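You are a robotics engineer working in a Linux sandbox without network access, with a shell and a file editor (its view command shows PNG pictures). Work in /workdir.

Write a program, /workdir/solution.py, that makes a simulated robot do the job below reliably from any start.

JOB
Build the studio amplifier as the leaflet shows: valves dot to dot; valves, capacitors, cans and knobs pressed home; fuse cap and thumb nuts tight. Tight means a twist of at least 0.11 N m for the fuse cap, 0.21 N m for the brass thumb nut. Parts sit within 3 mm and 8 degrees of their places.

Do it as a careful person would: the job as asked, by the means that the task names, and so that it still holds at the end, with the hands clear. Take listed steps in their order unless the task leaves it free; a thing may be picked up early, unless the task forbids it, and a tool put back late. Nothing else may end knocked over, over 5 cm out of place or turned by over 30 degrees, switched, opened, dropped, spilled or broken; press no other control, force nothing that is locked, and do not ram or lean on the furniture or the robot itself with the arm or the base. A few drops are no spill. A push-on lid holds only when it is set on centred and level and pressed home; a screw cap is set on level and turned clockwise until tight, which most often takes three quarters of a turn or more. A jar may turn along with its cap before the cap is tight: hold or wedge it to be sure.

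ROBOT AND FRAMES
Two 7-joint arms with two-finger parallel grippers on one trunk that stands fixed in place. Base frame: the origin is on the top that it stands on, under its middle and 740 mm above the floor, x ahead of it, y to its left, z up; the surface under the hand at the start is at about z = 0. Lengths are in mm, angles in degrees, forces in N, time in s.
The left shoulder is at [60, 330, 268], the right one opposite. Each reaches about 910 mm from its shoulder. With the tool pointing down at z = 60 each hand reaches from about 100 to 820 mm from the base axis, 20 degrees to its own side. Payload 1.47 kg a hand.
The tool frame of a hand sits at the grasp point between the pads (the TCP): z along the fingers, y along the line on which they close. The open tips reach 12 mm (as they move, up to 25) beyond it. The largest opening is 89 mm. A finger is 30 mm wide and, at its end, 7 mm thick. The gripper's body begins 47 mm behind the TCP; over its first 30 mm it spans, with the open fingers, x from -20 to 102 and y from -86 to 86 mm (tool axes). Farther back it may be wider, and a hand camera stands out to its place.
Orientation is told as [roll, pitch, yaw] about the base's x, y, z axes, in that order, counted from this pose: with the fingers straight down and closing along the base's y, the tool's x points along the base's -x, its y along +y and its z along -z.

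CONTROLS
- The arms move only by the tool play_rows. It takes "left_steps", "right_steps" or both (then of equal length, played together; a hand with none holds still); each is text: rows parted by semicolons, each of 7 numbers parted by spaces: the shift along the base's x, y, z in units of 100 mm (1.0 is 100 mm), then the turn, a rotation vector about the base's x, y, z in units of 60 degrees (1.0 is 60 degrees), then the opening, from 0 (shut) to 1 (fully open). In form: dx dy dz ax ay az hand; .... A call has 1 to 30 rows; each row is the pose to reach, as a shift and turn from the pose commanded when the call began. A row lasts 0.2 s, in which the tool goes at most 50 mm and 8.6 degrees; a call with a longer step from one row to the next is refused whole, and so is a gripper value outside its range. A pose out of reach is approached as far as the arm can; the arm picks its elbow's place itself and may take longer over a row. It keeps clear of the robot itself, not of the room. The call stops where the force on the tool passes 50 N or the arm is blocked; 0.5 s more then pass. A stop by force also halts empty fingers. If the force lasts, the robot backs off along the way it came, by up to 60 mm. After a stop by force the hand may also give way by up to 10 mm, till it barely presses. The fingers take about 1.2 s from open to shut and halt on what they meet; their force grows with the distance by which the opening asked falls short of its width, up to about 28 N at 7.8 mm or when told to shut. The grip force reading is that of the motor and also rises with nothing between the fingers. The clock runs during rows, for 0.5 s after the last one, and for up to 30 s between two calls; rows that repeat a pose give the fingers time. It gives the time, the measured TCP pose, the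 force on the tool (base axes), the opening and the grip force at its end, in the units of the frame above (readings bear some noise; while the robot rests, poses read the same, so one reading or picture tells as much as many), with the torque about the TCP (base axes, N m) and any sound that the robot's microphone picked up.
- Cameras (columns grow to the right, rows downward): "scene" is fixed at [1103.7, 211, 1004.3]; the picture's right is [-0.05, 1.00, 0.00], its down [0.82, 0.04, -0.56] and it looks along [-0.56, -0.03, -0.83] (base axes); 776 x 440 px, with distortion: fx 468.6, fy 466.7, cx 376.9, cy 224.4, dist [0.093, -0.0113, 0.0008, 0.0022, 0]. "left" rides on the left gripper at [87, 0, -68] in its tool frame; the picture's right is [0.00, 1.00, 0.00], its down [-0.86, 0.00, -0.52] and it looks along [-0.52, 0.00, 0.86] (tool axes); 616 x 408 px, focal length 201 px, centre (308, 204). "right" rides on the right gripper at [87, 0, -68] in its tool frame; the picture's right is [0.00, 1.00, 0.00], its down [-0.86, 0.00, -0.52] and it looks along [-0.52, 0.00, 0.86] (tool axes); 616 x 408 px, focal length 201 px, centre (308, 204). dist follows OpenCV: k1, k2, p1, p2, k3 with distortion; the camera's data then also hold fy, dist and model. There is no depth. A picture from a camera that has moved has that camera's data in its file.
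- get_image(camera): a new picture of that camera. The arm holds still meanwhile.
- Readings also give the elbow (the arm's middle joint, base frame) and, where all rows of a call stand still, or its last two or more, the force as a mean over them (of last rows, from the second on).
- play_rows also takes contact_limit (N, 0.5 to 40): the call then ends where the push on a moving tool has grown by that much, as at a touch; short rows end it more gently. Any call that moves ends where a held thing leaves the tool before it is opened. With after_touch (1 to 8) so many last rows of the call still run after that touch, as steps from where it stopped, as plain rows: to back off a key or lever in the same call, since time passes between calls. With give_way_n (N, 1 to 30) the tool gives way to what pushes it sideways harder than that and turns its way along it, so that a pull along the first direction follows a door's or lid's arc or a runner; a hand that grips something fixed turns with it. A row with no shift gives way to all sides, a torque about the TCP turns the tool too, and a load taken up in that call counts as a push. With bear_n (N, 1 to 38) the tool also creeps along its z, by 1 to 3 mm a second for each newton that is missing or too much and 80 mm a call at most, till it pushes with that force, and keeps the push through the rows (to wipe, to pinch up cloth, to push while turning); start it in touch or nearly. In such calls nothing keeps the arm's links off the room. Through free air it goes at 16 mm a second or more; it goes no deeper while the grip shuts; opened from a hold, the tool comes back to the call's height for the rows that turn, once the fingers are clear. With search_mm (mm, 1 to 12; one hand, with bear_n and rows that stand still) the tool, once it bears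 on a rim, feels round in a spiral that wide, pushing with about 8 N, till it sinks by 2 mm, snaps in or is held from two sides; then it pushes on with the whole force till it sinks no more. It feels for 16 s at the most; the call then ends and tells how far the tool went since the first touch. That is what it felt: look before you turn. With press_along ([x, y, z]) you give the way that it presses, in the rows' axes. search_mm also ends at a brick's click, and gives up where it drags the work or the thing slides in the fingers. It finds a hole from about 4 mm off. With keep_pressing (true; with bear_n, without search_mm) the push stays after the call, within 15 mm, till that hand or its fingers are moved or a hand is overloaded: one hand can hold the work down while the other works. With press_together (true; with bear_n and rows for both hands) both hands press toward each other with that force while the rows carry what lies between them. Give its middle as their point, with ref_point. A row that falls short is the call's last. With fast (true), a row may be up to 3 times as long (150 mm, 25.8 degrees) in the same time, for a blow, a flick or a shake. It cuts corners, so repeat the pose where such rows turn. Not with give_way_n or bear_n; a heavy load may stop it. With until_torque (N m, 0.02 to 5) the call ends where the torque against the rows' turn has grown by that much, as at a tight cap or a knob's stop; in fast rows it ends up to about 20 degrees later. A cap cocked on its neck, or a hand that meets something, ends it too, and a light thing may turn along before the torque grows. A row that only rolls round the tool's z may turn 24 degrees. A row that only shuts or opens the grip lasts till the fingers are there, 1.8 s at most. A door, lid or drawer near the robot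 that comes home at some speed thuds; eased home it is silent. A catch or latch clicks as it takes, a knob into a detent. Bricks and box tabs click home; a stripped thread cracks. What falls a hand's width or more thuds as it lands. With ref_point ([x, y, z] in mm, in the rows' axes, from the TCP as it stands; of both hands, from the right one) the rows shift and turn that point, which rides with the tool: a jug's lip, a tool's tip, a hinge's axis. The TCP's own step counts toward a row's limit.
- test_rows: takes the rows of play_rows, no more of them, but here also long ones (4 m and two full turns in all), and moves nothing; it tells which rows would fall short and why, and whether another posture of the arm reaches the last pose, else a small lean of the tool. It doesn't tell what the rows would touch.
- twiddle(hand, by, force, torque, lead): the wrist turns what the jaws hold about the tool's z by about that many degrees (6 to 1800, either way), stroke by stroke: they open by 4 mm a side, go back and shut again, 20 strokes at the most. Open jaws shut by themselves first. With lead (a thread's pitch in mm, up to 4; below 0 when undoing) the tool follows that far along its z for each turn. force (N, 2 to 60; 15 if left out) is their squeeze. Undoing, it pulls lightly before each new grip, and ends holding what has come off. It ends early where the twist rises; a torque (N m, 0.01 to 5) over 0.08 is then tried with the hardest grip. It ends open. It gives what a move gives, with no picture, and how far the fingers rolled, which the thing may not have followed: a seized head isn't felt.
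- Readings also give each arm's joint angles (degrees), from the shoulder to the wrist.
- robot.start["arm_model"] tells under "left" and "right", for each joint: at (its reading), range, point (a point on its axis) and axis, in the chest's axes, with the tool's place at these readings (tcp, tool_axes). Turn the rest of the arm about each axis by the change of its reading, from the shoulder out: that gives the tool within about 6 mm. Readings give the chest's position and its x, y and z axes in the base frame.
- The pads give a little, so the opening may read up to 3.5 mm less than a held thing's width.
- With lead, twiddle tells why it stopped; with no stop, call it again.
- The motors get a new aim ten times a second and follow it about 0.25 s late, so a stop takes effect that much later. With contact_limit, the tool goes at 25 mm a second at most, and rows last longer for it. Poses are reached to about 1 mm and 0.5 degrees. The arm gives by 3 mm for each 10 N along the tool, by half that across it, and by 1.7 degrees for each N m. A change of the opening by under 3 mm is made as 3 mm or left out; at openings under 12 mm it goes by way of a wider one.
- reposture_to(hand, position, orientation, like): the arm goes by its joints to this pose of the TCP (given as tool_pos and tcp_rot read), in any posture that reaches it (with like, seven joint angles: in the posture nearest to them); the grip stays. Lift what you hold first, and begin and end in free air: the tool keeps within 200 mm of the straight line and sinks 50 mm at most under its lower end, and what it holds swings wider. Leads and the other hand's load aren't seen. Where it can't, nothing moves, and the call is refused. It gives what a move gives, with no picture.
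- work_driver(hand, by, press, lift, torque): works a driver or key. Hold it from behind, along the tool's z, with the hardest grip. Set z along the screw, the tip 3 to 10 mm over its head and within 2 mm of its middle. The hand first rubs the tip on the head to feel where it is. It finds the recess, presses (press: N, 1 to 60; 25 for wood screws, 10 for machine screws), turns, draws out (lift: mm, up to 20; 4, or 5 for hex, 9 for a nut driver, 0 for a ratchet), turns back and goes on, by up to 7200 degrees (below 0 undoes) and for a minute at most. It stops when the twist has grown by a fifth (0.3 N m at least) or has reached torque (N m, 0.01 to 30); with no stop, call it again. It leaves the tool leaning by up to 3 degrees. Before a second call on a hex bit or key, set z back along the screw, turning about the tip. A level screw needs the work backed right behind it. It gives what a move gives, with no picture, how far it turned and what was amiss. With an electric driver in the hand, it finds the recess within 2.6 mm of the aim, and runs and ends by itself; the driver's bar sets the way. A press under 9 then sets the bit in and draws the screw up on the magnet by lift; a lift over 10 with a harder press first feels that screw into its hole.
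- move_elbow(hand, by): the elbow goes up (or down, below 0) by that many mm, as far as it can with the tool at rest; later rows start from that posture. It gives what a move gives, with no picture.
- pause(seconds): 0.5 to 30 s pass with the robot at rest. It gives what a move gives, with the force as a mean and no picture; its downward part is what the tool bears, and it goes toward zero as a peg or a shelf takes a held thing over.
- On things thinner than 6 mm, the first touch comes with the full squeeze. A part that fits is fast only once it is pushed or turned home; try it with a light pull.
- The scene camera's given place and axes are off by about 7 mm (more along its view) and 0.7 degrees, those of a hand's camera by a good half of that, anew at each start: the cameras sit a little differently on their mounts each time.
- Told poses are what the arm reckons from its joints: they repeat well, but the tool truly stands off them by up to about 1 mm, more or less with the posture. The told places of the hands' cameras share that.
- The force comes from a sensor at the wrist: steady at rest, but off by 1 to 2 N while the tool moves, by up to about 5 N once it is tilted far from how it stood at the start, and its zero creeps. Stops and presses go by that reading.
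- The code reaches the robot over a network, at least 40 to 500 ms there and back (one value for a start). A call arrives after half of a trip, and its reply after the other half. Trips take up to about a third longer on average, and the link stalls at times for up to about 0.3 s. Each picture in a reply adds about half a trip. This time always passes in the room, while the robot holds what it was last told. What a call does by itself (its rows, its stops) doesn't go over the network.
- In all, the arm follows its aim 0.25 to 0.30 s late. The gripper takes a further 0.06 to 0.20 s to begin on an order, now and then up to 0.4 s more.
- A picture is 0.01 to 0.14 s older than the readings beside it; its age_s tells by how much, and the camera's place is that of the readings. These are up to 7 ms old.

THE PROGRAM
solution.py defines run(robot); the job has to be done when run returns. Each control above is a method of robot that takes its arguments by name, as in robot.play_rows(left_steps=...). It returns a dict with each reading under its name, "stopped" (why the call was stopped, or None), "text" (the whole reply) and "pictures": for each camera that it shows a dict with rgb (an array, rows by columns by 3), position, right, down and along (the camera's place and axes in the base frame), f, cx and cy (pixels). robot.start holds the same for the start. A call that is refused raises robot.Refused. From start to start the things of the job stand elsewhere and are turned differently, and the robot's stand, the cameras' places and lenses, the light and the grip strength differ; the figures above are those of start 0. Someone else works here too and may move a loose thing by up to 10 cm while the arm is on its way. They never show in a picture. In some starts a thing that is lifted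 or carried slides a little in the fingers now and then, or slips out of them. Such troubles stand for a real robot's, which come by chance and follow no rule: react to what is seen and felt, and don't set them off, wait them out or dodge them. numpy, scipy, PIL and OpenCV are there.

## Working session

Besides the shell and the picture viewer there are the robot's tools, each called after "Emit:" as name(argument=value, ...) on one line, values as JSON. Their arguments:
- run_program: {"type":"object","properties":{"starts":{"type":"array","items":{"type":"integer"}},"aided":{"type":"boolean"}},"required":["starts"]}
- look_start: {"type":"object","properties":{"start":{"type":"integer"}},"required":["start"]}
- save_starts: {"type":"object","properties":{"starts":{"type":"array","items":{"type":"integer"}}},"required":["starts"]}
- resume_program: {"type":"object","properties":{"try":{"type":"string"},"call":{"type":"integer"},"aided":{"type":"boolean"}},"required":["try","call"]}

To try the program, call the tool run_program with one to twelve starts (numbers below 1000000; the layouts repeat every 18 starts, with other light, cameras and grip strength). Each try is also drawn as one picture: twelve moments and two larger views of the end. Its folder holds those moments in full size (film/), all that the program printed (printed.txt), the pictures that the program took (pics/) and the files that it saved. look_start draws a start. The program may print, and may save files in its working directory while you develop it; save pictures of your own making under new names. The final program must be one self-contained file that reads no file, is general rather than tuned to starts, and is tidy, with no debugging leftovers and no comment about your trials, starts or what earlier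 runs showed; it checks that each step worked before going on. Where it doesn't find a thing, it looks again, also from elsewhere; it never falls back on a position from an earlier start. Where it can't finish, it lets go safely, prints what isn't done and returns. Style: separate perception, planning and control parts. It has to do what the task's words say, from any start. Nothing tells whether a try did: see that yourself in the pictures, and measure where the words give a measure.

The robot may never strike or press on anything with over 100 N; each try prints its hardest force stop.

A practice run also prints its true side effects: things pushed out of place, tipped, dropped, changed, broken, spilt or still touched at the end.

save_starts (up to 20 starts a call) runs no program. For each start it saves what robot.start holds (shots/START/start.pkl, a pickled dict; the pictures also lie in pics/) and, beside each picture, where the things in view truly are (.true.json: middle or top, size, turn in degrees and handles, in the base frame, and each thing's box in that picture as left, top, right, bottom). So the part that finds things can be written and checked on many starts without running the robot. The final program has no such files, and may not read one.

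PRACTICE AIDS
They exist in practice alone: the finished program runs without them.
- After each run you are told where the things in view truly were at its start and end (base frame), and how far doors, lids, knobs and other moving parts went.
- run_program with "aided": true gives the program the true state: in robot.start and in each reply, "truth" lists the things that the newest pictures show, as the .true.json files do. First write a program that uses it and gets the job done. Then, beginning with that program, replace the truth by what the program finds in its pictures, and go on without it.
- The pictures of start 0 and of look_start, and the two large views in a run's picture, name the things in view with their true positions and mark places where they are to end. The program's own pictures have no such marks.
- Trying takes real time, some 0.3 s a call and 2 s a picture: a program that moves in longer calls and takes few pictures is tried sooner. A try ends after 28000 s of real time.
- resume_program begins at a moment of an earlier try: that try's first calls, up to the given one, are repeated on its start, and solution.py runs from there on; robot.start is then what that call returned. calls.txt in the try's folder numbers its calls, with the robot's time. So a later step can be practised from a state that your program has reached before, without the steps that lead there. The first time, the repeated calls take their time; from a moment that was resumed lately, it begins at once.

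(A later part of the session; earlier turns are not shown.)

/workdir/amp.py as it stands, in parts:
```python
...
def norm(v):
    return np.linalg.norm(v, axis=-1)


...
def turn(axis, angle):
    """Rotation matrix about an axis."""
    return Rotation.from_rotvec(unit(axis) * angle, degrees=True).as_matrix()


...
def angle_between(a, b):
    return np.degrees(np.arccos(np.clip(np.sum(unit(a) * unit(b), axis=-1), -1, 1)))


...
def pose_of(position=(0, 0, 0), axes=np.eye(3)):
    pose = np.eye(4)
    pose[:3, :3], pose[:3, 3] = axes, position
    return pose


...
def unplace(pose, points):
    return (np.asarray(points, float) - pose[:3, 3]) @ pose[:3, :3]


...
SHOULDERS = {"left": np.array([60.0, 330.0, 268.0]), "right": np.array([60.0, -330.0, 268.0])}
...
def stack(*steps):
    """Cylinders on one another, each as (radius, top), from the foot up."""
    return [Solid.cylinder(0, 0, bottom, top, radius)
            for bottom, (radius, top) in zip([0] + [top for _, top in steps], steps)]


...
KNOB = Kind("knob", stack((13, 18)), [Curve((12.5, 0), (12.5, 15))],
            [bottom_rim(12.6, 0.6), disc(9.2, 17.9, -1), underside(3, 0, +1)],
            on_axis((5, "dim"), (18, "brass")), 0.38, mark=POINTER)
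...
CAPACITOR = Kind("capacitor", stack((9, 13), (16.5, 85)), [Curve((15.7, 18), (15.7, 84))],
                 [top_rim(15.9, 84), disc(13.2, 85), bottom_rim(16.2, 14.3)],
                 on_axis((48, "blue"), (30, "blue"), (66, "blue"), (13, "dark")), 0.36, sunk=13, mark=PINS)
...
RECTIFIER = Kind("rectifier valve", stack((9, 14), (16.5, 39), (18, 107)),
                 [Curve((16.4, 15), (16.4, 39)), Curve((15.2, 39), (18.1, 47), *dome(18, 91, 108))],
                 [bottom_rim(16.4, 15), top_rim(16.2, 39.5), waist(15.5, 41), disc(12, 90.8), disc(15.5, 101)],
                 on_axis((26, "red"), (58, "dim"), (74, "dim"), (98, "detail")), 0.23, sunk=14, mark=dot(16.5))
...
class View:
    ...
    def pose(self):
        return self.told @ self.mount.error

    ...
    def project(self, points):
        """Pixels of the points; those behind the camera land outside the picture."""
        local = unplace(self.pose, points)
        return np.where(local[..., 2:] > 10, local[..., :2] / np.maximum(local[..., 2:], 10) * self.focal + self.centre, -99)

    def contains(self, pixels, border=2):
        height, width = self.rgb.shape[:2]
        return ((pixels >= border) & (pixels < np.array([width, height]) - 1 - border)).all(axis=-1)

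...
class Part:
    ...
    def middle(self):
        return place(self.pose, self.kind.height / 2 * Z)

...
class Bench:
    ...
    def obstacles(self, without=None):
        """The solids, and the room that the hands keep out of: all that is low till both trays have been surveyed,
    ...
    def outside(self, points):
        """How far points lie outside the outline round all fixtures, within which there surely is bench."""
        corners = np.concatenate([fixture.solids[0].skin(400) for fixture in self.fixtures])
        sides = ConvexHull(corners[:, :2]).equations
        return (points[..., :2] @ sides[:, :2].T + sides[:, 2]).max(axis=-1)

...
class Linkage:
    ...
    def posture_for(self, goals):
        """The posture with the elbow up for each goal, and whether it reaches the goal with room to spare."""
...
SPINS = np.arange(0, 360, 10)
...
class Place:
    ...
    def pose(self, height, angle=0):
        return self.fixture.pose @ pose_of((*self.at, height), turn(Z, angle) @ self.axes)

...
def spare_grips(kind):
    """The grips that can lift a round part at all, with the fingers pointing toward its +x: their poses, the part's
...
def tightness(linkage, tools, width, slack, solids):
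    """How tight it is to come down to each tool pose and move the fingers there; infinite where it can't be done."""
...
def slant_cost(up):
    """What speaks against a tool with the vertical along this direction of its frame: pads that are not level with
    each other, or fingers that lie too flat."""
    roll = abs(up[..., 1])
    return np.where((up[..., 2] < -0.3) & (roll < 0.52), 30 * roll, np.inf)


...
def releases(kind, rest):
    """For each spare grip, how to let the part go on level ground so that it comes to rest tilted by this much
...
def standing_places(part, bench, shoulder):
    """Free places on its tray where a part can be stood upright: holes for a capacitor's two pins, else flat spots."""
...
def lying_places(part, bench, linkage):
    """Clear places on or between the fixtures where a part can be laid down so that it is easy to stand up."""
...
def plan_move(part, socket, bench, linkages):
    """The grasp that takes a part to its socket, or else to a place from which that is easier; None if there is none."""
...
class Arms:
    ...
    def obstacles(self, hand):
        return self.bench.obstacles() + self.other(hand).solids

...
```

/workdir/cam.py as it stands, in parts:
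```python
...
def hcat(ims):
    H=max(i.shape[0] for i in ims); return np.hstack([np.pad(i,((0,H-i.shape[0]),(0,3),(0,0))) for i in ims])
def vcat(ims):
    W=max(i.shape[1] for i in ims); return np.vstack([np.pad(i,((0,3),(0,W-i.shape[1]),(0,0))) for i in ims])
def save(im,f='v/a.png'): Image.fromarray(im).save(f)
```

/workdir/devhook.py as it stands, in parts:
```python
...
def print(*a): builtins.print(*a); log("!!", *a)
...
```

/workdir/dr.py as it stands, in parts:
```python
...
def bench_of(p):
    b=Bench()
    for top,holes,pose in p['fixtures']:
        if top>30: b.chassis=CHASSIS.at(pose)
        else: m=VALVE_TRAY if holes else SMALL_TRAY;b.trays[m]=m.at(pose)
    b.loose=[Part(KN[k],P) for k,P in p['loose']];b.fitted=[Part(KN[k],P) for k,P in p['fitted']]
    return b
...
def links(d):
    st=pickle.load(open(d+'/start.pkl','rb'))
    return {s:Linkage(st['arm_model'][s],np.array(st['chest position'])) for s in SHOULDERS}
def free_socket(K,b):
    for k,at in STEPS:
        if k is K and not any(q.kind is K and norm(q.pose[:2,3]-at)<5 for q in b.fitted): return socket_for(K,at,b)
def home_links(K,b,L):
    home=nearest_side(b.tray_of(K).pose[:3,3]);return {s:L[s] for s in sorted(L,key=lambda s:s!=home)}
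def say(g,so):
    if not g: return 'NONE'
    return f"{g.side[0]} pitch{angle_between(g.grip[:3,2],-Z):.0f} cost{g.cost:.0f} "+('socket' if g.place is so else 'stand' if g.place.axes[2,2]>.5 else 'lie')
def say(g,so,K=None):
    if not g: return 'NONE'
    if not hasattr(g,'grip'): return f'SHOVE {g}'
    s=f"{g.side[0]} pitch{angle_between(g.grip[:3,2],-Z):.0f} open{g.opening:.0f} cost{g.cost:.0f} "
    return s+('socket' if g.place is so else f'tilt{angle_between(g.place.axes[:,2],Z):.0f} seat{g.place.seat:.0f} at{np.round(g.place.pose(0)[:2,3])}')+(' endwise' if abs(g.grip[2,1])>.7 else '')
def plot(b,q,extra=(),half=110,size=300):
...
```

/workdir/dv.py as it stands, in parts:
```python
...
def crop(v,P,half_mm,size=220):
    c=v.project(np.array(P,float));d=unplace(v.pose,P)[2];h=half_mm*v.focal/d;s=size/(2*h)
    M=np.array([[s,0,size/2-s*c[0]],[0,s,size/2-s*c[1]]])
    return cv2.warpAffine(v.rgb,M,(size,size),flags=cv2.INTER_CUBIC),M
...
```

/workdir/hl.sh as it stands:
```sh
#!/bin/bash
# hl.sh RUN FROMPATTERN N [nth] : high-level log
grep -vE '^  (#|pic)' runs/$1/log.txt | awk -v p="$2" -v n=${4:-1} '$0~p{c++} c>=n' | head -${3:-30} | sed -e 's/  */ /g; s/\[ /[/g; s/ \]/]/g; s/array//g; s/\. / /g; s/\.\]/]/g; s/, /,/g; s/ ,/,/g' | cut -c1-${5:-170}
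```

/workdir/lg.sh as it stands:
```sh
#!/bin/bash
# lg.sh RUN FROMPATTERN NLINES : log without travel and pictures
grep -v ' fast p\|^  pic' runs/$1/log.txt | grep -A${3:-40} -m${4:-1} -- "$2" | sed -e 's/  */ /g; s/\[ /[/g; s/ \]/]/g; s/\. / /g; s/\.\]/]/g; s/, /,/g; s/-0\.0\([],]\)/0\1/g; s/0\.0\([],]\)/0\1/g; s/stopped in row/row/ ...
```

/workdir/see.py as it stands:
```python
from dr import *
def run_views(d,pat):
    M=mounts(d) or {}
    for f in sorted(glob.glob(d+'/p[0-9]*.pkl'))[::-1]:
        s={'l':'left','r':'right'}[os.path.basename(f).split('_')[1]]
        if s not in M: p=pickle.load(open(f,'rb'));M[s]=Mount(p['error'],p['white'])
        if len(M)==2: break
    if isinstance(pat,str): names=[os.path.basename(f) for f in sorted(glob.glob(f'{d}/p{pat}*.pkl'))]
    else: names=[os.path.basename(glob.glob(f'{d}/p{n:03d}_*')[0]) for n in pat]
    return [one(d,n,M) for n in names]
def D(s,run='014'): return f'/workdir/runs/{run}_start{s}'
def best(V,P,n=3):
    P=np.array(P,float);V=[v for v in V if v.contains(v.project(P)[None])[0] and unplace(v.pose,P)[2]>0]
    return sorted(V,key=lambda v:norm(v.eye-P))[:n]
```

View /workdir/v/a.png

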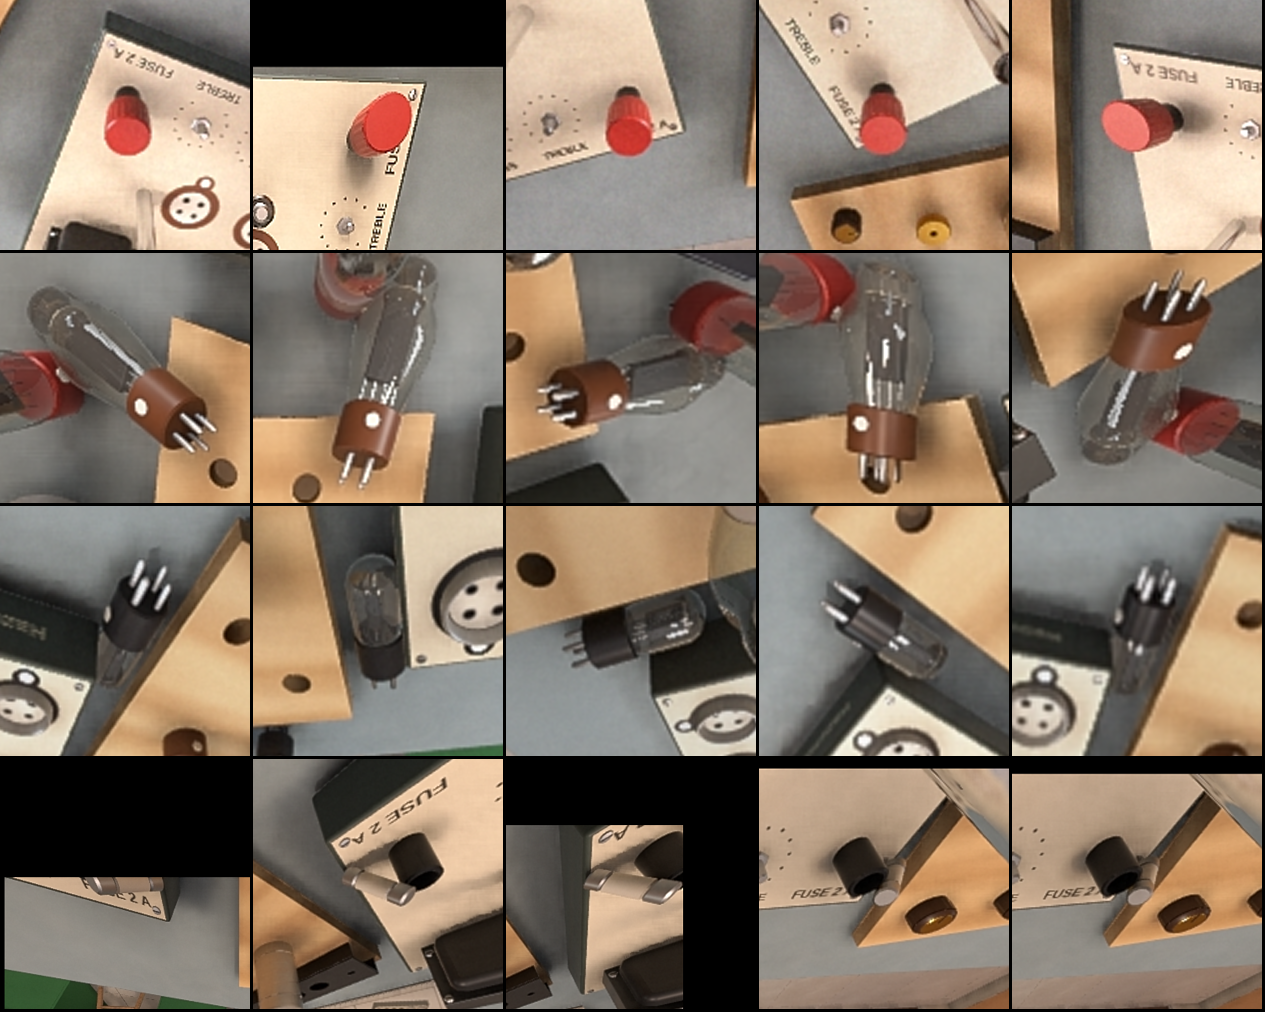

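```bash
cd /workdir && ./hl.sh 014_start93 "STEP shield" 26; echo; ./hl.sh 014_start96 "STEP knob" 22; echo; ./hl.sh 014_start96 "STEP capac" 26
```

```text
STEP shield can (-70,-68) cpu181
GRASP shield can left from tilt0 [642.9 410.4 57] spin-80 pitch0 cost0.1 open58 socket
CONFIRM shield can True 0.63 e[1 0.8 -0] yaw179.8 tilt0.0/0 mark -
DROP shield can
!! Setback: the shield can slipped out of the fingers.
RECOVER
STOCK [([533.4,153.7,234.3]),([643,410.8,57])] ['shield can']
SEARCH 20 cpu38 [('shield can',0.54,([562.8,256.9,40.6,102.1,89.8])),('shield can',0.44,([640.9,326.4,40.3,97,89.7])),('shield can',0.17,([288.6,-279.7,25.2,54.2,88.7]))]
EXAMINE shield can True 0.55 e[0.9 0.3 -1.5] yaw-90.1 tilt91.0/90 [563.2 257.9 40.1 -80.1 91] mark -
STOCK () []
STEP shield can (-70,-68) cpu229
GRASP shield can left from tilt91 [556.9 294.3 39.5] spin-180 pitch100 cost14.3 open56 to tilt90 seat41.7 [719.2 380.2]
CONFIRM shield can True 0.54 e[0.4 0 -1] yaw-90.1 tilt92.8/90 mark -
LOAD shield can True 0.63 slid0 e[-0 0.7 -0.4] yaw92.4 tilt88.0/87 mark - in tool [-25.1 0.2 12.8] [56.4 -0.2 8]
!! Setback: something is in the shield can's way.
RECOVER
LOAD shield can True 0.64 slid0 e[0.2 0.2 -0.7] yaw162.1 tilt90.0/89 mark - in tool [-25.3 0.3 12.7] [56.4 -0.1 8.1]
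STOCK () []
EXAMINE shield can True 0.53 e[0.7 0.5 -1.1] yaw-72.3 tilt90.9/90 [562.8 257 40.4 -62.3 90.9] mark -
STEP shield can (-70,-68) cpu234
GRASP shield can left from tilt91 [556.7 293.5 39.9] spin0 pitch100 cost12.0 open56 to tilt90 seat41.7 [719.2 380.2]
CONFIRM shield can True 0.49 e[0.8 0.4 -0.7] yaw-42.0 tilt90.3/90 mark -
LOAD shield can True 0.67 slid0 e[0.3 1.3 -0.3] yaw-41.7 tilt90.3/90 mark - in tool [25.1 -1.2 11.3] [-56.1 0.2 10]
!! Setback: something is in the shield can's way.
RECOVER
LOAD shield can True 0.64 slid0 e[0.6 1.8 -0.9] yaw-131.9 tilt90.2/90 mark - in tool [25.3 -0.9 11.3] [-56.1 0.1 10.3]

STEP knob (-8,-68) cpu58
EXAMINE knob True 0.59 e[0.9 -0.1 0] yaw-1.4 tilt0.0/0 [708.9 252.9 20 29.6 0] mark -0.9
GRASP knob left from tilt0 [708.9 252.9 29] spin22 pitch0 cost0.1 open40 socket
CONFIRM knob True 0.58 e[0.8 -0.1 0] yaw-1.4 tilt0.0/0 mark -6.0
!! Setback: the fingers missed the knob.
RECOVER
STOCK () []
EXAMINE knob False 0.00 e[-16.2 -24.1 0] yaw-3.4 tilt0.0/0 [708.8 252.9 20 29.6 0] mark -
SEARCH 20 cpu25 [('knob',0.54,([726.2,277.3,20,0,0]))]
EXAMINE knob True 0.57 e[1.1 0.7 0] yaw-0.0 tilt0.0/0 [726.1 277.7 20 33 0] mark 2.4
STEP knob (-8,-68) cpu91
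GRASP knob left from tilt0 [726.1 277.7 29] spin-202 pitch0 cost0.1 open40 socket
CONFIRM knob True 0.59 e[1.2 0.4 0] yaw-0.0 tilt0.0/0 mark 1.9
DROP knob
!! Setback: the knob slipped out of the fingers.
RECOVER
STOCK [([442.8,84.1,210.1]),([726.2,277.4,29])] ['knob']
SEARCH 20 cpu28 [('knob',0.31,([463.6,165.1,65.2,126.7,90]))]
EXAMINE knob True 0.44 e[0.6 0.4 0.6] yaw91.9 tilt90.1/88 [464.1 165.3 62.6 22.9 90.1] mark -
STOCK () []
STEP knob (-8,-68) cpu129
GRASP knob left from tilt90 [455.6 162.4 62.6] spin0 pitch50 cost14.3 open40 to tilt20 seat26.2 [702.3 251.4]

STEP capacitor (-22,68) cpu138
GRASP capacitor right from tilt0 [271.3 -174.6 49.5] spin-250 pitch0 cost0.0 open47 socket
CONFIRM capacitor True 0.78 e[0.1 0.3 -0.5] yaw0.3 tilt0.0/0 mark -
DROP capacitor
!! Setback: the capacitor slipped out of the fingers.
RECOVER
STOCK [([344.1,70.4,240.3]),([271.1,-174.7,49.5])] ['capacitor']
SEARCH 20 cpu31 [('capacitor',0.43,([325.9,-33.1,37.8,6.3,90.6]))]
EXAMINE capacitor True 0.51 e[-13.1 -0.2 0.2] yaw90.8 tilt89.0/90 [227.4 -38.2 35.5 -177.2 89] mark -
STOCK () []
STEP capacitor (-22,68) cpu180
GRASP capacitor right from tilt89 [269.9 -36.2 36.2] spin0 pitch70 cost18.8 open46 to tilt0 seat7.0 [323.6 -121]
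CONFIRM capacitor True 0.55 e[-12.8 -0.5 0.1] yaw90.6 tilt88.4/90 mark -
LOAD capacitor True 0.34 slid0 e[1.4 0.1 -10.8] yaw76.0 tilt0.8/178 mark - in tool [-47.1 1.2 30.8] [53.3 -0.4 -20.1]
LINEUP True 0.69 n162 at[200.3 -103.9 0 45.3 0]
LOAD capacitor True 0.34 slid0 e[1.4 -0.6 -9.9] yaw75.6 tilt0.1/178 mark - in tool [-46.9 0.8 30.5] [53.4 -0.3 -20]
LINEUP True 0.69 n163 at[200.3 -104.2 0 45.3 0]
EXAMINE capacitor True 0.57 e[0.4 0.5 -13.5] yaw75.3 tilt0.0/180 [324.4 -121.5 7 -24.7 0] mark -
GRASP capacitor right from tilt0 [324.4 -121.5 49.5] spin-190 pitch0 cost0.6 open47 socket
CONFIRM capacitor True 0.50 e[-0.6 1.1 -13.5] yaw75.3 tilt0.0/180 mark -
 REFUSED reposture_to the robot refused a move: it found no way there; nothing moved
PINS mark None e[-1.9 9.7 -7.1] yaw50.9 tilt55.3/124
LOAD capacitor True 0.33 slid0 e[-1.4 -0.8 -13.2] yaw74.8 tilt1.0/180 mark - in tool [0.6 -0.5 77.1] [-0.7 0.4 -57]
LINEUP True 0.67 n571 e[-0.4 0.3] yaw0.01
LOAD capacitor True 0.37 slid0 e[-0.8 -1.2 -13.1] yaw75.3 tilt0.8/179 mark - in tool [1.6 -0.5 76.5] [-1.2 0.3 -57]
LINEUP True 0.52 n539 e[-0.1 -0.2] yaw0.04
```

```bash
cd /workdir && ./lg.sh 014_start93 "GRASP shield can left from tilt91" 12 1 200; echo; grep -A28 -m1 "GRASP knob left from tilt90" runs/014_start96/log.txt | sed -e 's/  */ /g' | cut -c1-200; echo; ./hl.sh 014_start100 "STEP shield" 16
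```

```text
GRASP shield can left from tilt91 [556.9 294.3 39.5] spin-180 pitch100 cost14.3 open56 to tilt90 seat41.7 [719.2 380.2]
CONFIRM shield can True 0.54 e[0.4 0 -1] yaw-90.1 tilt92.8/90 mark -
 #470 t959 l play1 p[558.6 282.1 127] h-80.2 l7.2 F[0 -0.2 -0.1] T[0.04,0,-0.01] w55.9
 #471 t962 l play15 conta=6 p[558.7 281.9 55.5] h-79.6 l7.2 F[0.2 -0.2 -0.2] T[0.03,0.03,0] w55.9
 #472 t963 l play1 p[558.9 281.8 56.8] h-80.1 l7.2 F[0.2 -0.2 0] T[0.03,0.03,-0.01] w55.9
 #473 t965 l play1 p[558.9 281.8 56.7] h-80.1 l7.3 F[0.2 -0.2 0] T[0.04,0.05,0] w41.3
 #474 t967 l play6 p[558.4 282 141.9] h-80.1 l7.2 F[0 -0.3 -0.4] T[0.05,0,-0.02] w41.3 foot149.1
LOAD shield can True 0.63 slid0 e[-0 0.7 -0.4] yaw92.4 tilt88.0/87 mark - in tool [-25.1 0.2 12.8] [56.4 -0.2 8]
 #477 t974 l play16 conta=6 p[704.2 397.6 83.2] h-46.4 l8.2 F[0.5 -0.3 0.8] T[0.02,0.09,-0.01] w41.3 foot88.8 ['row 16: CONTACT']
!! Setback: something is in the shield can's way.
RECOVER
 #478 t977 l play8 p[702.5 397.1 193.5] h-46.4 l8.2 F[0.2 -0.1 -0.8] T[0.01,0.03,-0.02] w41.3 foot199.1
LOAD shield can True 0.64 slid0 e[0.2 0.2 -0.7] yaw162.1 tilt90.0/89 mark - in tool [-25.3 0.3 12.7] [56.4 -0.1 8.1]

GRASP knob left from tilt90 [455.6 162.4 62.6] spin0 pitch50 cost14.3 open40 to tilt20 seat26.2 [702.3 251.4]
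 #219 t466 l play15 fast p[445.1 158.8 165.4] h-161.7 l40.2 F[-0.4 -0.2 1.1] T[0.0, 0.06, 0.0] w39.7 q[-28 -32 63 157 -17 15 71]
 pic p077_l_overknob.pkl call220
CONFIRM knob False 0.19 e[0.6 0.4 0.6] yaw91.9 tilt90.1/88 mark -
 #221 t469 l play7 fast p[445.3 158.8 399.2] h-161.6 l40.2 F[-0.5 -0.1 1.4] T[-0.02, 0.06, 0.0] w39.7 q[ -8 -39 34 131 -8 52 47]
 #222 t471 l repo1 p[477.4 182.3 400.4] h-137.8 l34.9 F[-0.2 -0.3 -1.4] T[-0.03, 0.06, -0.03] w39.7 q[ 3 12 2 76 27 114 53]
 #223 t473 l play8 fast p[476.9 182.3 206.1] h-138.3 l35.1 F[-0.3 -0.3 -1.5] T[-0.03, 0.05, -0.01] w88.8 q[ 4 14 2 105 25 86 41]
 pic p078_l_examineknob.pkl call224
 #225 t476 l play10 fast p[446.6 171.2 230.6] h82.4 l35.2 F[ 0.6 -0.2 1.3] T[-0.07, 0.08, 0.05] w88.8 q[ 17 3 22 116 -31 83 -48]
 #226 t478 l play8 fast p[426.3 164.8 207.3] h-4.8 l35.2 F[-1.2 -0.2 0.8] T[0.03, -0.07, 0.03] w88.8 q[ 27 -29 -2 160 -40 20 -126]
 pic p079_l_examineknob.pkl call227
 #228 t482 l play12 fast p[455.1 180.6 176.1] h-267.9 l24.8 F[0.6 0. 0.5] T[-0.02, 0.08, 0.04] w88.8 q[ 15 5 16 121 -23 71 -45]
 pic p080_l_examineknob.pkl call229
EXAMINE knob True 0.50 e[ 0.4 0.6 -0.4] yaw-92.1 tilt88.7/88 [ 463.9 165.5 61.4 -161.1 88.7] mark -
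GRASP knob left from tilt89 [455.4 162.6 61.6] spin-180 pitch70 cost15.4 open40 to tilt20 seat24.4 [702.3 251.4]
 #230 t486 l play12 fast p[446.1 159.6 167.2] h18.7 l19.0 F[-0.5 -0.3 0.4] T[0.05, -0.04, 0.0] w40.3 q[ 20 -12 8 145 -21 36 -117]
 pic p081_l_overknob.pkl call231
CONFIRM knob True 0.51 e[ 0.8 0.9 -0.9] yaw-91.6 tilt88.2/88 mark -
 #232 t487 l play1 p[446.6 159.5 151. ] h19.3 l18.0 F[-0.6 -0.4 0.3] T[0.07, -0.07, 0.0] w40.3
 #233 t490 l play14 conta=6 p[446.8 160.2 82. ] h19.4 l18.0 F[-0.4 0. 0.4] T[0.0, -0.04, -0.01] w40.3
 #234 t491 l play1 p[446.5 159.1 80.7] h19.4 l18.5 F[-0.8 0. 0.3] T[0.01, -0.1, -0.02] w40.3
 #235 t492 l play1 p[446.7 160.1 81.8] h19.4 l18.0 F[-0.9 0. 0.3] T[0.0, -0.11, -0.01] w40.3
 #236 t494 l play1 p[446.7 160.1 82. ] h19.4 l18.0 F[-0.7 -0.2 0.6] T[0.0, -0.12, -0.02] w24.4
 #237 t495 l play6 p[446.2 159.8 167.4] h19.4 l18.0 F[-0.8 -0.2 0.2] T[0.04, -0.1, -0.01] w24.4 foot159.6
 #238 t499 l play11 fast p[577.7 190.8 229.6] h-202.2 l19.3 F[-1.3 -0.1 -0.2] T[0.02, -0.19, 0.02] w24.4 foot211.7 q[ 12 0 2 123 5 38 -11]
 #239 t502 l play12 fast p[702.3 239.3 134.2] h-89.7 l49.9 F[1. 0.4 1.5] T[-0.21, 0.09, 0.12] w24.4 foot113.4 q[ 28 62 -10 48 -37 92 118]
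 pic p082_l_highknob.pkl call240
LOAD knob True 0.78 slid0 e[ 0.8 0.7 -1.3] yaw0.1 tilt20.6/22 mark 108.9 in tool [-11.9 0.6 26.1] [ 53.7 -0. -19. ]
!! Setback: there is no room to put the knob in as it is held.

STEP shield can (-135,-68) cpu130
GRASP shield can left from tilt0 [591.9 354 57] spin-110 pitch0 cost0.1 open58 socket
CONFIRM shield can True 0.61 e[-0.4 -0 -0] yaw179.7 tilt0.0/0 mark 3.1
DROP shield can
!! Setback: the shield can slipped out of the fingers.
RECOVER
STOCK [([426.2,45,236]),([592.6,354,57])] ['shield can']
SEARCH 20 cpu41 [('shield can',0.35,([486.8,47.1,21.6,34,90.4]))]
EXAMINE shield can True 0.55 e[-0.1 -0.2 -0.9] yaw87.9 tilt90.1/89 [545.6 94.1 20.1 -144.1 90.1] mark -
STOCK () []
STEP shield can (-135,-68) cpu181
GRASP shield can left from tilt90 [516.9 70.8 20.1] spin-225 pitch90 cost17.7 open88 to tilt90 seat21.7 [439.9 -40.9]
CONFIRM shield can True 0.60 e[0.3 -0.7 0.6] yaw-87.1 tilt89.8/89 mark -
LOAD shield can True 0.63 slid0 e[1 -0.8 -0] yaw-83.6 tilt89.4/89 mark - in tool [0.7 -37.1 8.4] [-0.4 57 -0.4]
LOAD shield can True 0.69 slid0 e[1.3 -0.5 0.6] yaw114.6 tilt90.1/90 mark - in tool [0.7 -37.1 7.7] [-0.2 57 -0.3]
EXAMINE shield can True 0.51 e[-0.6 0.3 -0.8] yaw90.4 tilt90.3/90 [437.8 -39.8 20.4 -133.6 90.3] mark -
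```

```bash
cd /workdir && f() { grep -B$3 -A$4 -m1 -- "$2" runs/014_start$1/log.txt | grep -v '^  pic' | sed -e 's/  */ /g; s/\[ /[/g; s/ \]/]/g; s/ F\[[^]]*\] T\[[^]]*\]//' | cut -c1-170; echo; }; f 96 "no clear way" 7 3; f 97 "there is no room" 14 12; f 100 "no clear way" 12 2; f 101 "no clear way" 8 1
```

```text
 #241 t504 l play7 p[702.7 239.6 224.5] h-89.6 l49.9 w24.4 foot200.1
LOAD knob True 0.77 slid0 e[0.3 1.1 -2.] yaw0.1 tilt20.7/22 mark 0.0 in tool [-11.9 0.7 26.1] [53.8 -0. -18.9]
 #243 t506 l play6 fast p[622.9 250.6 400.] h-89.6 l49.9 w24.4 foot375.6 q[34 37 -14 49 -40 111 103]
 REFUSED reposture_to the robot refused a move: it found no way there; nothing moved
 #244 t510 l repo1 p[470.6 619.6 419.4] h-30.2 l0.0 w24.4 foot397.3 q[-32 8 -3 75 0 97 114]
 REFUSED reposture_to the robot refused a move: it found no way there; nothing moved
!! Setback: there is no clear way for the hand.
RECOVER
 #245 t512 l play1 p[469.7 620.4 419.5] h-30.2 l0.0 w24.4 foot397.4

EXAMINE driver valve True 0.48 e[-0.1 -0.1 0.] yaw83.6 tilt91.8/92 [210.1 -97. 35.3 -34.4 91.8] mark -
GRASP driver valve right from tilt92 [174.9 -78.1 34.] spin-160 pitch90 cost18.5 open43 to tilt90 seat34.5 [273.5 -137.1]
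 #405 t1064 r play12 fast p[188.6 -47.5 229.8] h-45.7 l18.9 w42.8 q[68 -15 -3 130 2 83 -71]
 #406 t1066 r play6 fast p[189.3 -44.2 133.4] h-28.8 l20.4 w42.8 q[68 -6 -2 138 0 68 -85]
CONFIRM driver valve True 0.44 e[-0.2 -0.4 -0.1] yaw81.7 tilt91.4/92 mark -
 #408 t1068 r play1 p[187.2 -49.7 119.] h-28.9 l20.4 w42.8
 #409 t1072 r play14 conta=6 p[174.7 -70.4 53.7] h-29.3 l19.9 w42.8
 #410 t1073 r play1 p[174.8 -70.3 54.1] h-29.3 l19.9 w28.8
 #411 t1076 r play6 p[174.6 -70.1 139.4] h-29.3 l19.8 w28.8 foot129.7
 #412 t1079 r play12 fast p[238.5 -127.5 229.4] h-168.6 l8.7 w28.8 foot217.8 q[34 -46 7 155 14 68 23]
 #413 t1082 r play11 fast p[271.3 -180. 140.] h87.0 l0.4 w28.8 foot127.4 q[3 -44 34 164 27 58 107]
LOAD driver valve True 0.39 slid0 e[-0.2 -0.4 0.1] yaw-180.0 tilt91.1/90 mark -96.6 in tool [-42.6 0.4 20.1] [57. 0.5 1.2]
!! Setback: there is no room to put the driver valve in as it is held.
RECOVER
 #415 t1085 r play6 p[271. -180.1 216.2] h87.0 l0.3 w28.8 foot200.0
LOAD driver valve True 0.40 slid0 e[-0.3 0.7 -0.] yaw-179.7 tilt91.3/90 mark -1.8 in tool [-43.8 0.4 20.2] [57. 0.4 1.4]
 #417 t1088 r play6 fast p[271. -180.3 400.4] h86.9 l0.1 w28.8 foot384.3 q[-2 -44 21 122 14 100 109]
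 REFUSED reposture_to the robot refused a move: it found no way there; nothing moved
 #418 t1091 r repo1 p[469.8 -621.5 419.9] h30.1 l0.1 w28.8 foot404.0 q[-32 9 -4 75 1 97 114]
 REFUSED reposture_to the robot refused a move: it found no way there; nothing moved
!! Setback: there is no clear way for the hand.
RECOVER
 #419 t1093 r play1 p[470.4 -619.9 420.2] h30.1 l0.1 w28.8 foot404.2

 #333 t694 l play11 fast p[386.7 -97.5 230.3] h-149.0 l23.9 w56.0 q[55 13 7 102 -28 68 105]
 #334 t696 l play6 fast p[385.6 -94.2 121.4] h-133.4 l30.5 w56.0 q[59 27 5 101 -33 68 128]
CONFIRM shield can True 0.41 e[-0.3 0.7 -0.5] yaw-88.0 tilt89.9/90 mark -
 #336 t697 l play1 p[386.2 -94.7 107.6] h-133.4 l30.1 w56.0
 #337 t700 l play15 conta=6 p[386.6 -94.1 36.6] h-134.0 l29.8 w56.0
 #338 t702 l play1 p[386.5 -93.9 36.6] h-134.0 l29.7 w43.2
 #339 t704 l play6 p[385.8 -93.9 121.8] h-134.0 l29.7 w43.2 foot126.6
 #340 t707 l play8 fast p[386.1 -94.1 400.] h-133.9 l29.8 w43.2 foot404.9 q[62 22 6 64 -30 106 108]
 REFUSED reposture_to the robot refused a move: it found no way there; nothing moved
 #341 t710 l repo1 p[469.2 619.9 420.] h-29.9 l0.2 w43.2 foot387.0 q[-33 8 -2 75 0 97 115]
 REFUSED reposture_to the robot refused a move: it found no way there; nothing moved
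!! Setback: there is no clear way for the hand.
RECOVER
 #342 t711 l play1 p[470.1 620. 420.] h-30.0 l0.2 w43.2 foot387.0

CONFIRM fuse cap True 0.78 e[-0.9 0.7 -0.6] yaw87.8 tilt92.2/89 mark -
 #252 t519 l play1 p[769.9 312. 121.3] h56.0 l22.5 w40.0
 #253 t522 l play14 conta=6 p[769.2 311.7 51.4] h56.0 l22.1 w40.0
 #254 t524 l play1 p[769.2 311.7 51.5] h56.0 l22.1 w25.6
 #255 t526 l play6 p[770.1 311.8 136.8] h56.0 l22.1 w25.6 foot129.8
 #256 t528 l play8 fast p[689.5 313.8 399.5] h56.0 l22.1 w25.6 foot392.5 q[4 26 8 59 -24 86 -113]
 REFUSED reposture_to the robot refused a move: it found no way there; nothing moved
 REFUSED reposture_to the robot refused a move: it found no way there; nothing moved
!! Setback: there is no clear way for the hand.
RECOVER
```

```bash
cd /workdir && cat mock.py mock2.py; sed -n 70,200p dr.py | head -5
```

```text
"kinematic stand-in for the robot: checks row limits, reach and the program's logic"
from lay import *
import amp
class Fake:
    class Refused(Exception): pass
    def __init__(s,st,L):
        s.start=st;s.L=L;s.t=0;s.n=0;s.pics=0;s.repo=0;s.short=0
        s.q={k:np.array(st[k+'_joint angles']) for k in L};s.T={k:L[k].forward(s.q[k][None])[0][0] for k in L};s.w={k:88.8 for k in L};s.width=0
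        s.start={**st,**s.rep()}
    def rep(s,stop=None):
        r=dict(stopped=stop,text='',time_s=s.t)
        for k in s.L:
            r[k+'_tool_pos']=s.T[k][:3,3];r[k+'_tcp_rot']=Rotation.from_matrix(s.T[k][:3,:3]@FINGERS_DOWN).as_euler('xyz',degrees=True);r[k+'_joint angles']=s.q[k];r[k+'_width']=s.w[k]
            r[k+'_contact_force']=r[k+'_wrist_torque']=[0,0,0]
        return r
    def play_rows(s,left_steps=None,right_steps=None,fast=False,**kw):
        k='left' if left_steps else 'right';rows=np.array([r.split() for r in (left_steps or right_steps).split(';')],float);T0=s.T[k];prev=T0;s.n+=1;s.t+=.8
        assert len(rows)<=30
        for r in rows:
            T=pose_of(T0[:3,3]+100*r[:3],Rotation.from_rotvec(60*r[3:6],degrees=True).as_matrix()@T0[:3,:3]);rv=rotation_vector(T[:3,:3]@prev[:3,:3].T);d=norm(T[:3,3]-prev[:3,3])
            lim=25.8 if fast else 24 if norm(np.cross(rv,T[:3,2]))<1 else 8.6
            assert d<=(150 if fast else 50) and norm(rv)<=lim,(d,rv,fast)
            q,miss=s.L[k].solve(s.q[k][None],T[None],12);s.q[k]=q[0];prev=T;s.t+=.2
            s.T[k]=T if miss[0]<3 else s.L[k].forward(q)[0][0]
        s.short+=miss[0]>=3;s.w[k]=rows[-1,6]*88.8 or s.width
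        return s.rep()
    def reposture_to(s,hand,position,orientation,like):
        s.repo+=1;s.t+=3;s.q[hand]=np.array(like);s.T[hand]=pose_of(position,Rotation.from_euler('xyz',orientation,degrees=True).as_matrix()@FINGERS_DOWN);return s.rep()
ROLL=Hand.roll
def test(s):
    b,L,st=layout(s);R=Fake(st,L);arms=Arms(R,b);sc=Scout(arms,b);F=Fitter(arms,sc,b);out=[]
    for K in b.missing: b.loose.append(Part(K,b.tray_of(K).pose@pose_of((-60,100,6))))
    def view(h,p=None): R.pics+=1;R.t+=.4;return type("V",(),dict(blind=[]))()
    Hand.view=view;amp.fit_part=lambda p,*a:replace(p,score=1);amp.read_mark=lambda *a:0
    sc.confirm=lambda *a:True;sc.check_load=lambda *a:True;sc.line_up=lambda h,*a,**k:h.view() is not None
    pick=F.pick
    def mypick(h,p,g): R.width=p.kind.width;pick(h,p,g)
    F.pick=mypick
    def touch(h,goal,f,stride=3): h.line(goal,stride);return bool(h.load) and f==3 and stride==3
    Hand.touch=touch
    def push(h,*a): h.snapped=True
    Hand.push=push;turned=[];sc.read_pointer=lambda *a:0
    def myroll(h,c,a,*x,**k):
        ROLL(h,c,a,*x,**k)
        if 'bear_n' in k:
            turned.append(-a)
            if sum(turned)>HANDLING[h.load.kind].thread: return True
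    Hand.roll=myroll
    for side in('right','left'):
        h=arms.use(side);n=[len(sc.look_round(h,place(b.chassis.pose,PLATE*Z),300,50*b.chassis.pose[:3,0]))]
        n+=[len(sc.look_round(h,place(t.pose,TRAY_TOP*Z),330)) for t in b.trays.values() if nearest_side(t.pose[:3,3])==side];out.append(str(n))
    sc.take_stock()
    for K,at in STEPS:
        turned.clear();r0=R.repo
        try: F.fit(K,at)
        except Setback as e:
            out.append(f'{K.name}: {e}');break
        if turned: out.append(str(turned[:2]))
        if R.repo>r0: out.append(f'{K.name[:3]}R{R.repo-r0}')
    print(s,f't{R.t:.0f} calls{R.n} pics{R.pics} short{R.short}',*out,flush=True)
for s in map(int,sys.argv[1:]): test(s)
"recovery chains in the kinematic stand-in"
import sys;ARGS=sys.argv[1:];sys.argv=sys.argv[:1]
from mock import *
from dr import drops,LAB,bench_of,closeups,links,free_socket,say
def chain(name,b,L,st,q):
    K=q.kind;R=Fake(st,L);arms=Arms(R,b);sc=Scout(arms,b);F=Fitter(arms,sc,b);out=[];t0=time.time()
    for p in b.loose:
        if p.kind is K: p.kind=replace(K)
    b.add(q);so=free_socket(K,b)
    def view(h,p=None): R.pics+=1;R.t+=.4;return type("V",(),dict(blind=[]))()
    Hand.view=view;amp.fit_part=lambda p,*a:replace(p,score=1);amp.read_mark=lambda *a:0
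    sc.confirm=lambda *a:True;sc.check_load=lambda *a:True;sc.line_up=lambda h,*a,**k:h.view() is not None
    sc.take_stock=lambda *a:None
    pick=F.pick
    def mypick(h,p,g): R.width=replace(p,pose=inverse(g.grip)).span;pick(h,p,g)
    F.pick=mypick
    ch=F.choose
    def choose(k,s):
        r=ch(k,s);out.append(say(r[1],s) if hasattr(r[1],'grip') else 'SHOVE');return r
    F.choose=choose
    def touch(h,goal,f,stride=3): h.line(goal,stride);return bool(h.load) and f==3 and stride==3
    Hand.touch=touch
    def push(h,*a): h.snapped=True
    Hand.push=push;sc.read_pointer=lambda *a:0;F.screw_down=lambda *a:None
    amp.print=lambda s:out.append(s)
    ok=persist(lambda:F.fit(K,so.at),F.recover)
    print(name,K.name[-6:].strip().replace(' ','_'),'ok' if ok else 'FAIL',f'tilt{angle_between(q.axis,Z):.0f} t{R.t:.0f} cpu{time.time()-t0:.0f}',' | '.join(o.replace('pitch','p').replace('open','o').replace('cost','c') for o in dict.fromkeys(out)),flush=True)
NUTS={'78.0':((622,253,28),180),'84.3':((586,103,8),0),'85.5':((713,403,28),180),'86.3':((744,334,28),180),'89.1':((693,333,34),90),'88.1':((500,100,64),90),'80.3':((692,177,8),180)}
jobs=[(r,None) for r in drops() if r['id'] in LAB and r['id'] not in('84.4','82.7')]+[(r,NUTS[r['id']]) for r in drops() if r['id'] in NUTS]
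for r,nut in jobs[int(ARGS[0])::int(ARGS[1])]:
    if ARGS[2:] and r['id']+'n'*bool(nut) not in ARGS[2:]: continue
    b=bench_of(closeups(r)[0].p);st=pickle.load(open(r['d']+'/start.pkl','rb'))
    if nut: A=turn(Y,nut[1]);q=Part(NUT,pose_of(np.array(nut[0])-A@(8*Z),A))
    else: q=Part(r['K'],LAB[r['id']])
    chain(r['id']+'n'*bool(nut),b,links(r['d']),st,q)
```

```bash
cd /workdir && cat > t.py <<'E'
from see import *
ims=[]
for s,tag,K,near in ((99,'examinecapacitor',CAPACITOR,(300,-266)),(92,'examinecapacitor',CAPACITOR,(204,-172)),(92,'examinerect',RECTIFIER,(-57,159)),(90,'examineknob',KNOB,(691,201))):
    V=run_views(D(s),'*'+tag);v=V[-1] if s!=90 else V[14];b=bench_of(v.p);L=links(D(s))
    q=min([q for q in b.loose if q.kind is K],key=lambda q:norm(q.middle[:2]-near));so=free_socket(K,b)
    t=time.process_time();g=plan_move(q,so,b,home_links(K,b,L));print(s,q.middle,q.axis,say(g,so),time.process_time()-t)
    ims.append(plot(b,q,half=160));ims.append(crop(best(V[-3:] if s!=90 else V[12:15],q.middle)[0],q.middle,130,300)[0])
save(vcat([hcat(ims[:4]),hcat(ims[4:])]))
E
export OMP_NUM_THREADS=1 OPENBLAS_NUM_THREADS=1; python3 t.py
```

```text
99 [ 299.7  -264.89   17.1 ] [ 0.91  0.41 -0.02] NONE 7.767679783000001
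92 [ 206.95 -169.79   35.84] [-0.81 -0.59  0.01] NONE 2.5347418139999984
92 [-57.95 157.51  17.4 ] [ 0.16  0.99 -0.01] NONE 5.851217479000001
90 [690.62 202.47  29.  ] [-0. -0. -1.] l pitch180 open40 cost1 tilt180 seat38 at[691. 202.] 2.453631315999999
```

View /workdir/v/a.png

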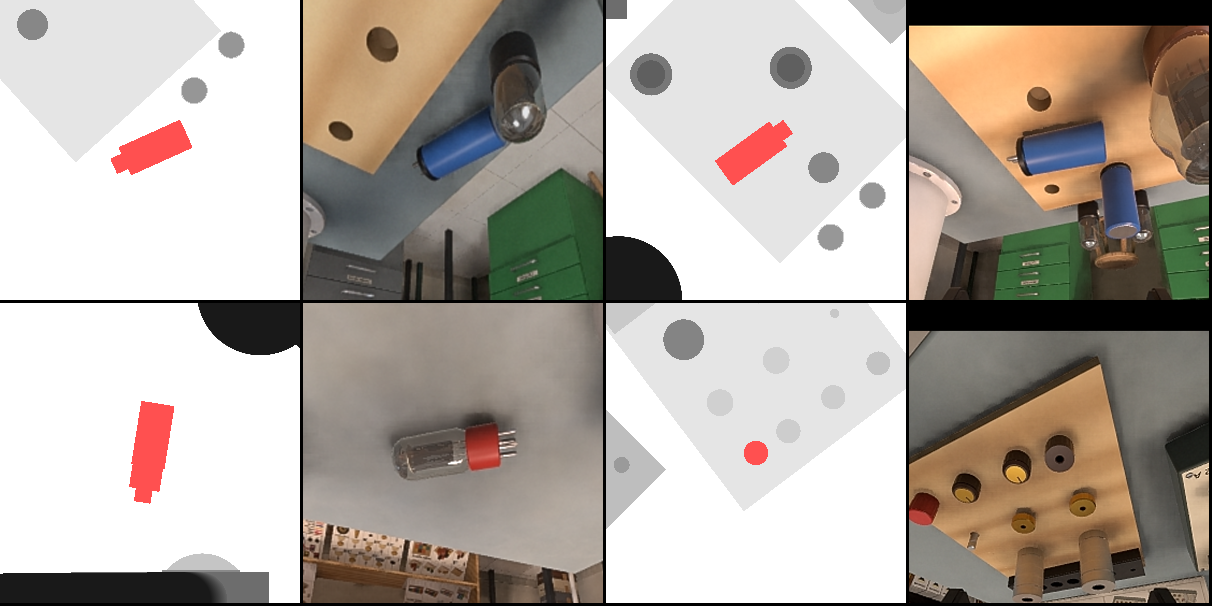

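```bash
cd /workdir && cat > t.py <<'E'
from see import *
ims=[]
for s,tag,K,near in ((99,'examinecapacitor',CAPACITOR,(300,-266)),(92,'examinecapacitor',CAPACITOR,(204,-172)),(92,'examinerect',RECTIFIER,(-57,159)),(90,'examineknob',KNOB,(691,201))):
    V=run_views(D(s),'*'+tag);v=V[-1] if s!=90 else V[14];b=bench_of(v.p);L=links(D(s))
    q=min([q for q in b.loose if q.kind is K],key=lambda q:norm(q.middle[:2]-near));so=free_socket(K,b);LL=home_links(K,b,L);side=next(iter(LL))
    S=b.obstacles(without=q)
    st=standing_places(q,b,SHOULDERS[side]);ly=lying_places(q,b,LL[side]);print(s,side,len(st),len(ly),[ (p.pose(0)[:2,3].round(),p.turns) for p in ly[:6]])
    grips,spans,holds=spare_grips(K);tilts,rises,lg=releases(K,90);print(' grips',len(grips),'finite release',np.isfinite(lg).sum(), 'stand',np.isfinite(releases(K,0)[2]).sum())
    spins=np.array([pose_of(axes=turn(Z,sp)) for sp in SPINS]);ups=np.einsum("si,nij->snj",(q.pose@spins)[:,2,:3],grips[:,:3,:3])
    pri=holds+lg+slant_cost(ups)+(angle_between(ups,-Z)/25)**2;o=np.argsort(pri,axis=None)[:np.isfinite(pri).sum()];print(' cands',len(o))
    sp,ix=np.unravel_index(o[:3000],pri.shape)
    for sd in L:
        for span in np.unique(spans[ix]):
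            m=spans[ix]==span
            if span+7<88.8:
                T=q.pose@spins[sp[m]]@grips[ix[m]];c=tightness(L[sd],T,span,7,S);print('  ',sd,span,m.sum(),'reach',L[sd].posture_for(T)[1].sum(),'ok',np.isfinite(c).sum())
E
export OMP_NUM_THREADS=1 OPENBLAS_NUM_THREADS=1; python3 t.py
```

```text
99 right 4 0 []
 grips 4877 finite release 1172 stand 1617
 cands 8316
   left 32 3000 reach 1838 ok 394
   right 32 3000 reach 1450 ok 197
92 right 4 0 []
 grips 4877 finite release 1172 stand 1617
 cands 8316
   left 32 3000 reach 943 ok 7
   right 32 3000 reach 732 ok 0
92 right 7 0 []
 grips 4635 finite release 1202 stand 1457
 cands 8406
   left 34 360 reach 131 ok 17
   left 35 90 reach 29 ok 2
   left 37 2550 reach 565 ok 105
   right 34 360 reach 114 ok 0
   right 35 90 reach 29 ok 0
   right 37 2550 reach 504 ok 0
90 left 3 0 []
 grips 4274 finite release 1749 stand 818
 cands 28620
   left 26 3000 reach 1399 ok 38
   right 26 3000 reach 506 ok 11
```

```bash
cd /workdir && cat > t.py <<'E'
from see import *
ims=[]
for s in (99,92):
    V=run_views(D(s),'*survey');b=bench_of(run_views(D(s),[60])[0].p)
    g=np.stack(np.meshgrid(np.arange(-200,1000,2.),np.arange(700,-500,-2.)),-1);P=np.dstack([g,np.zeros(g.shape[:2])])
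    acc=[]
    for v in V:
        px=v.project(P.reshape(-1,3)).reshape(*P.shape[:2],2).astype(np.float32);ok=v.contains(px.reshape(-1,2)).reshape(P.shape[:2])&(unplace(v.pose,P)[...,2]>50)
        im=cv2.remap(v.rgb,px[...,0],px[...,1],cv2.INTER_LINEAR).astype(np.float32);im[~ok]=np.nan;acc.append(im)
    im=np.nan_to_num(np.nanmedian(acc,axis=0)).astype(np.uint8)
    o=b.outside(P);im[abs(o)<1.2]=(255,0,0);im[abs(o-60)<1.2]=(255,255,0)
    for x in range(-200,1000,200): im[:,(x+200)//2]//=2
    for y in range(600,-500,-200): im[(700-y)//2]//=2
    ims.append(im)
save(hcat(ims))
E
export OMP_NUM_THREADS=1 OPENBLAS_NUM_THREADS=1; python3 t.py 2>/dev/null
```

```text
(no output)
```

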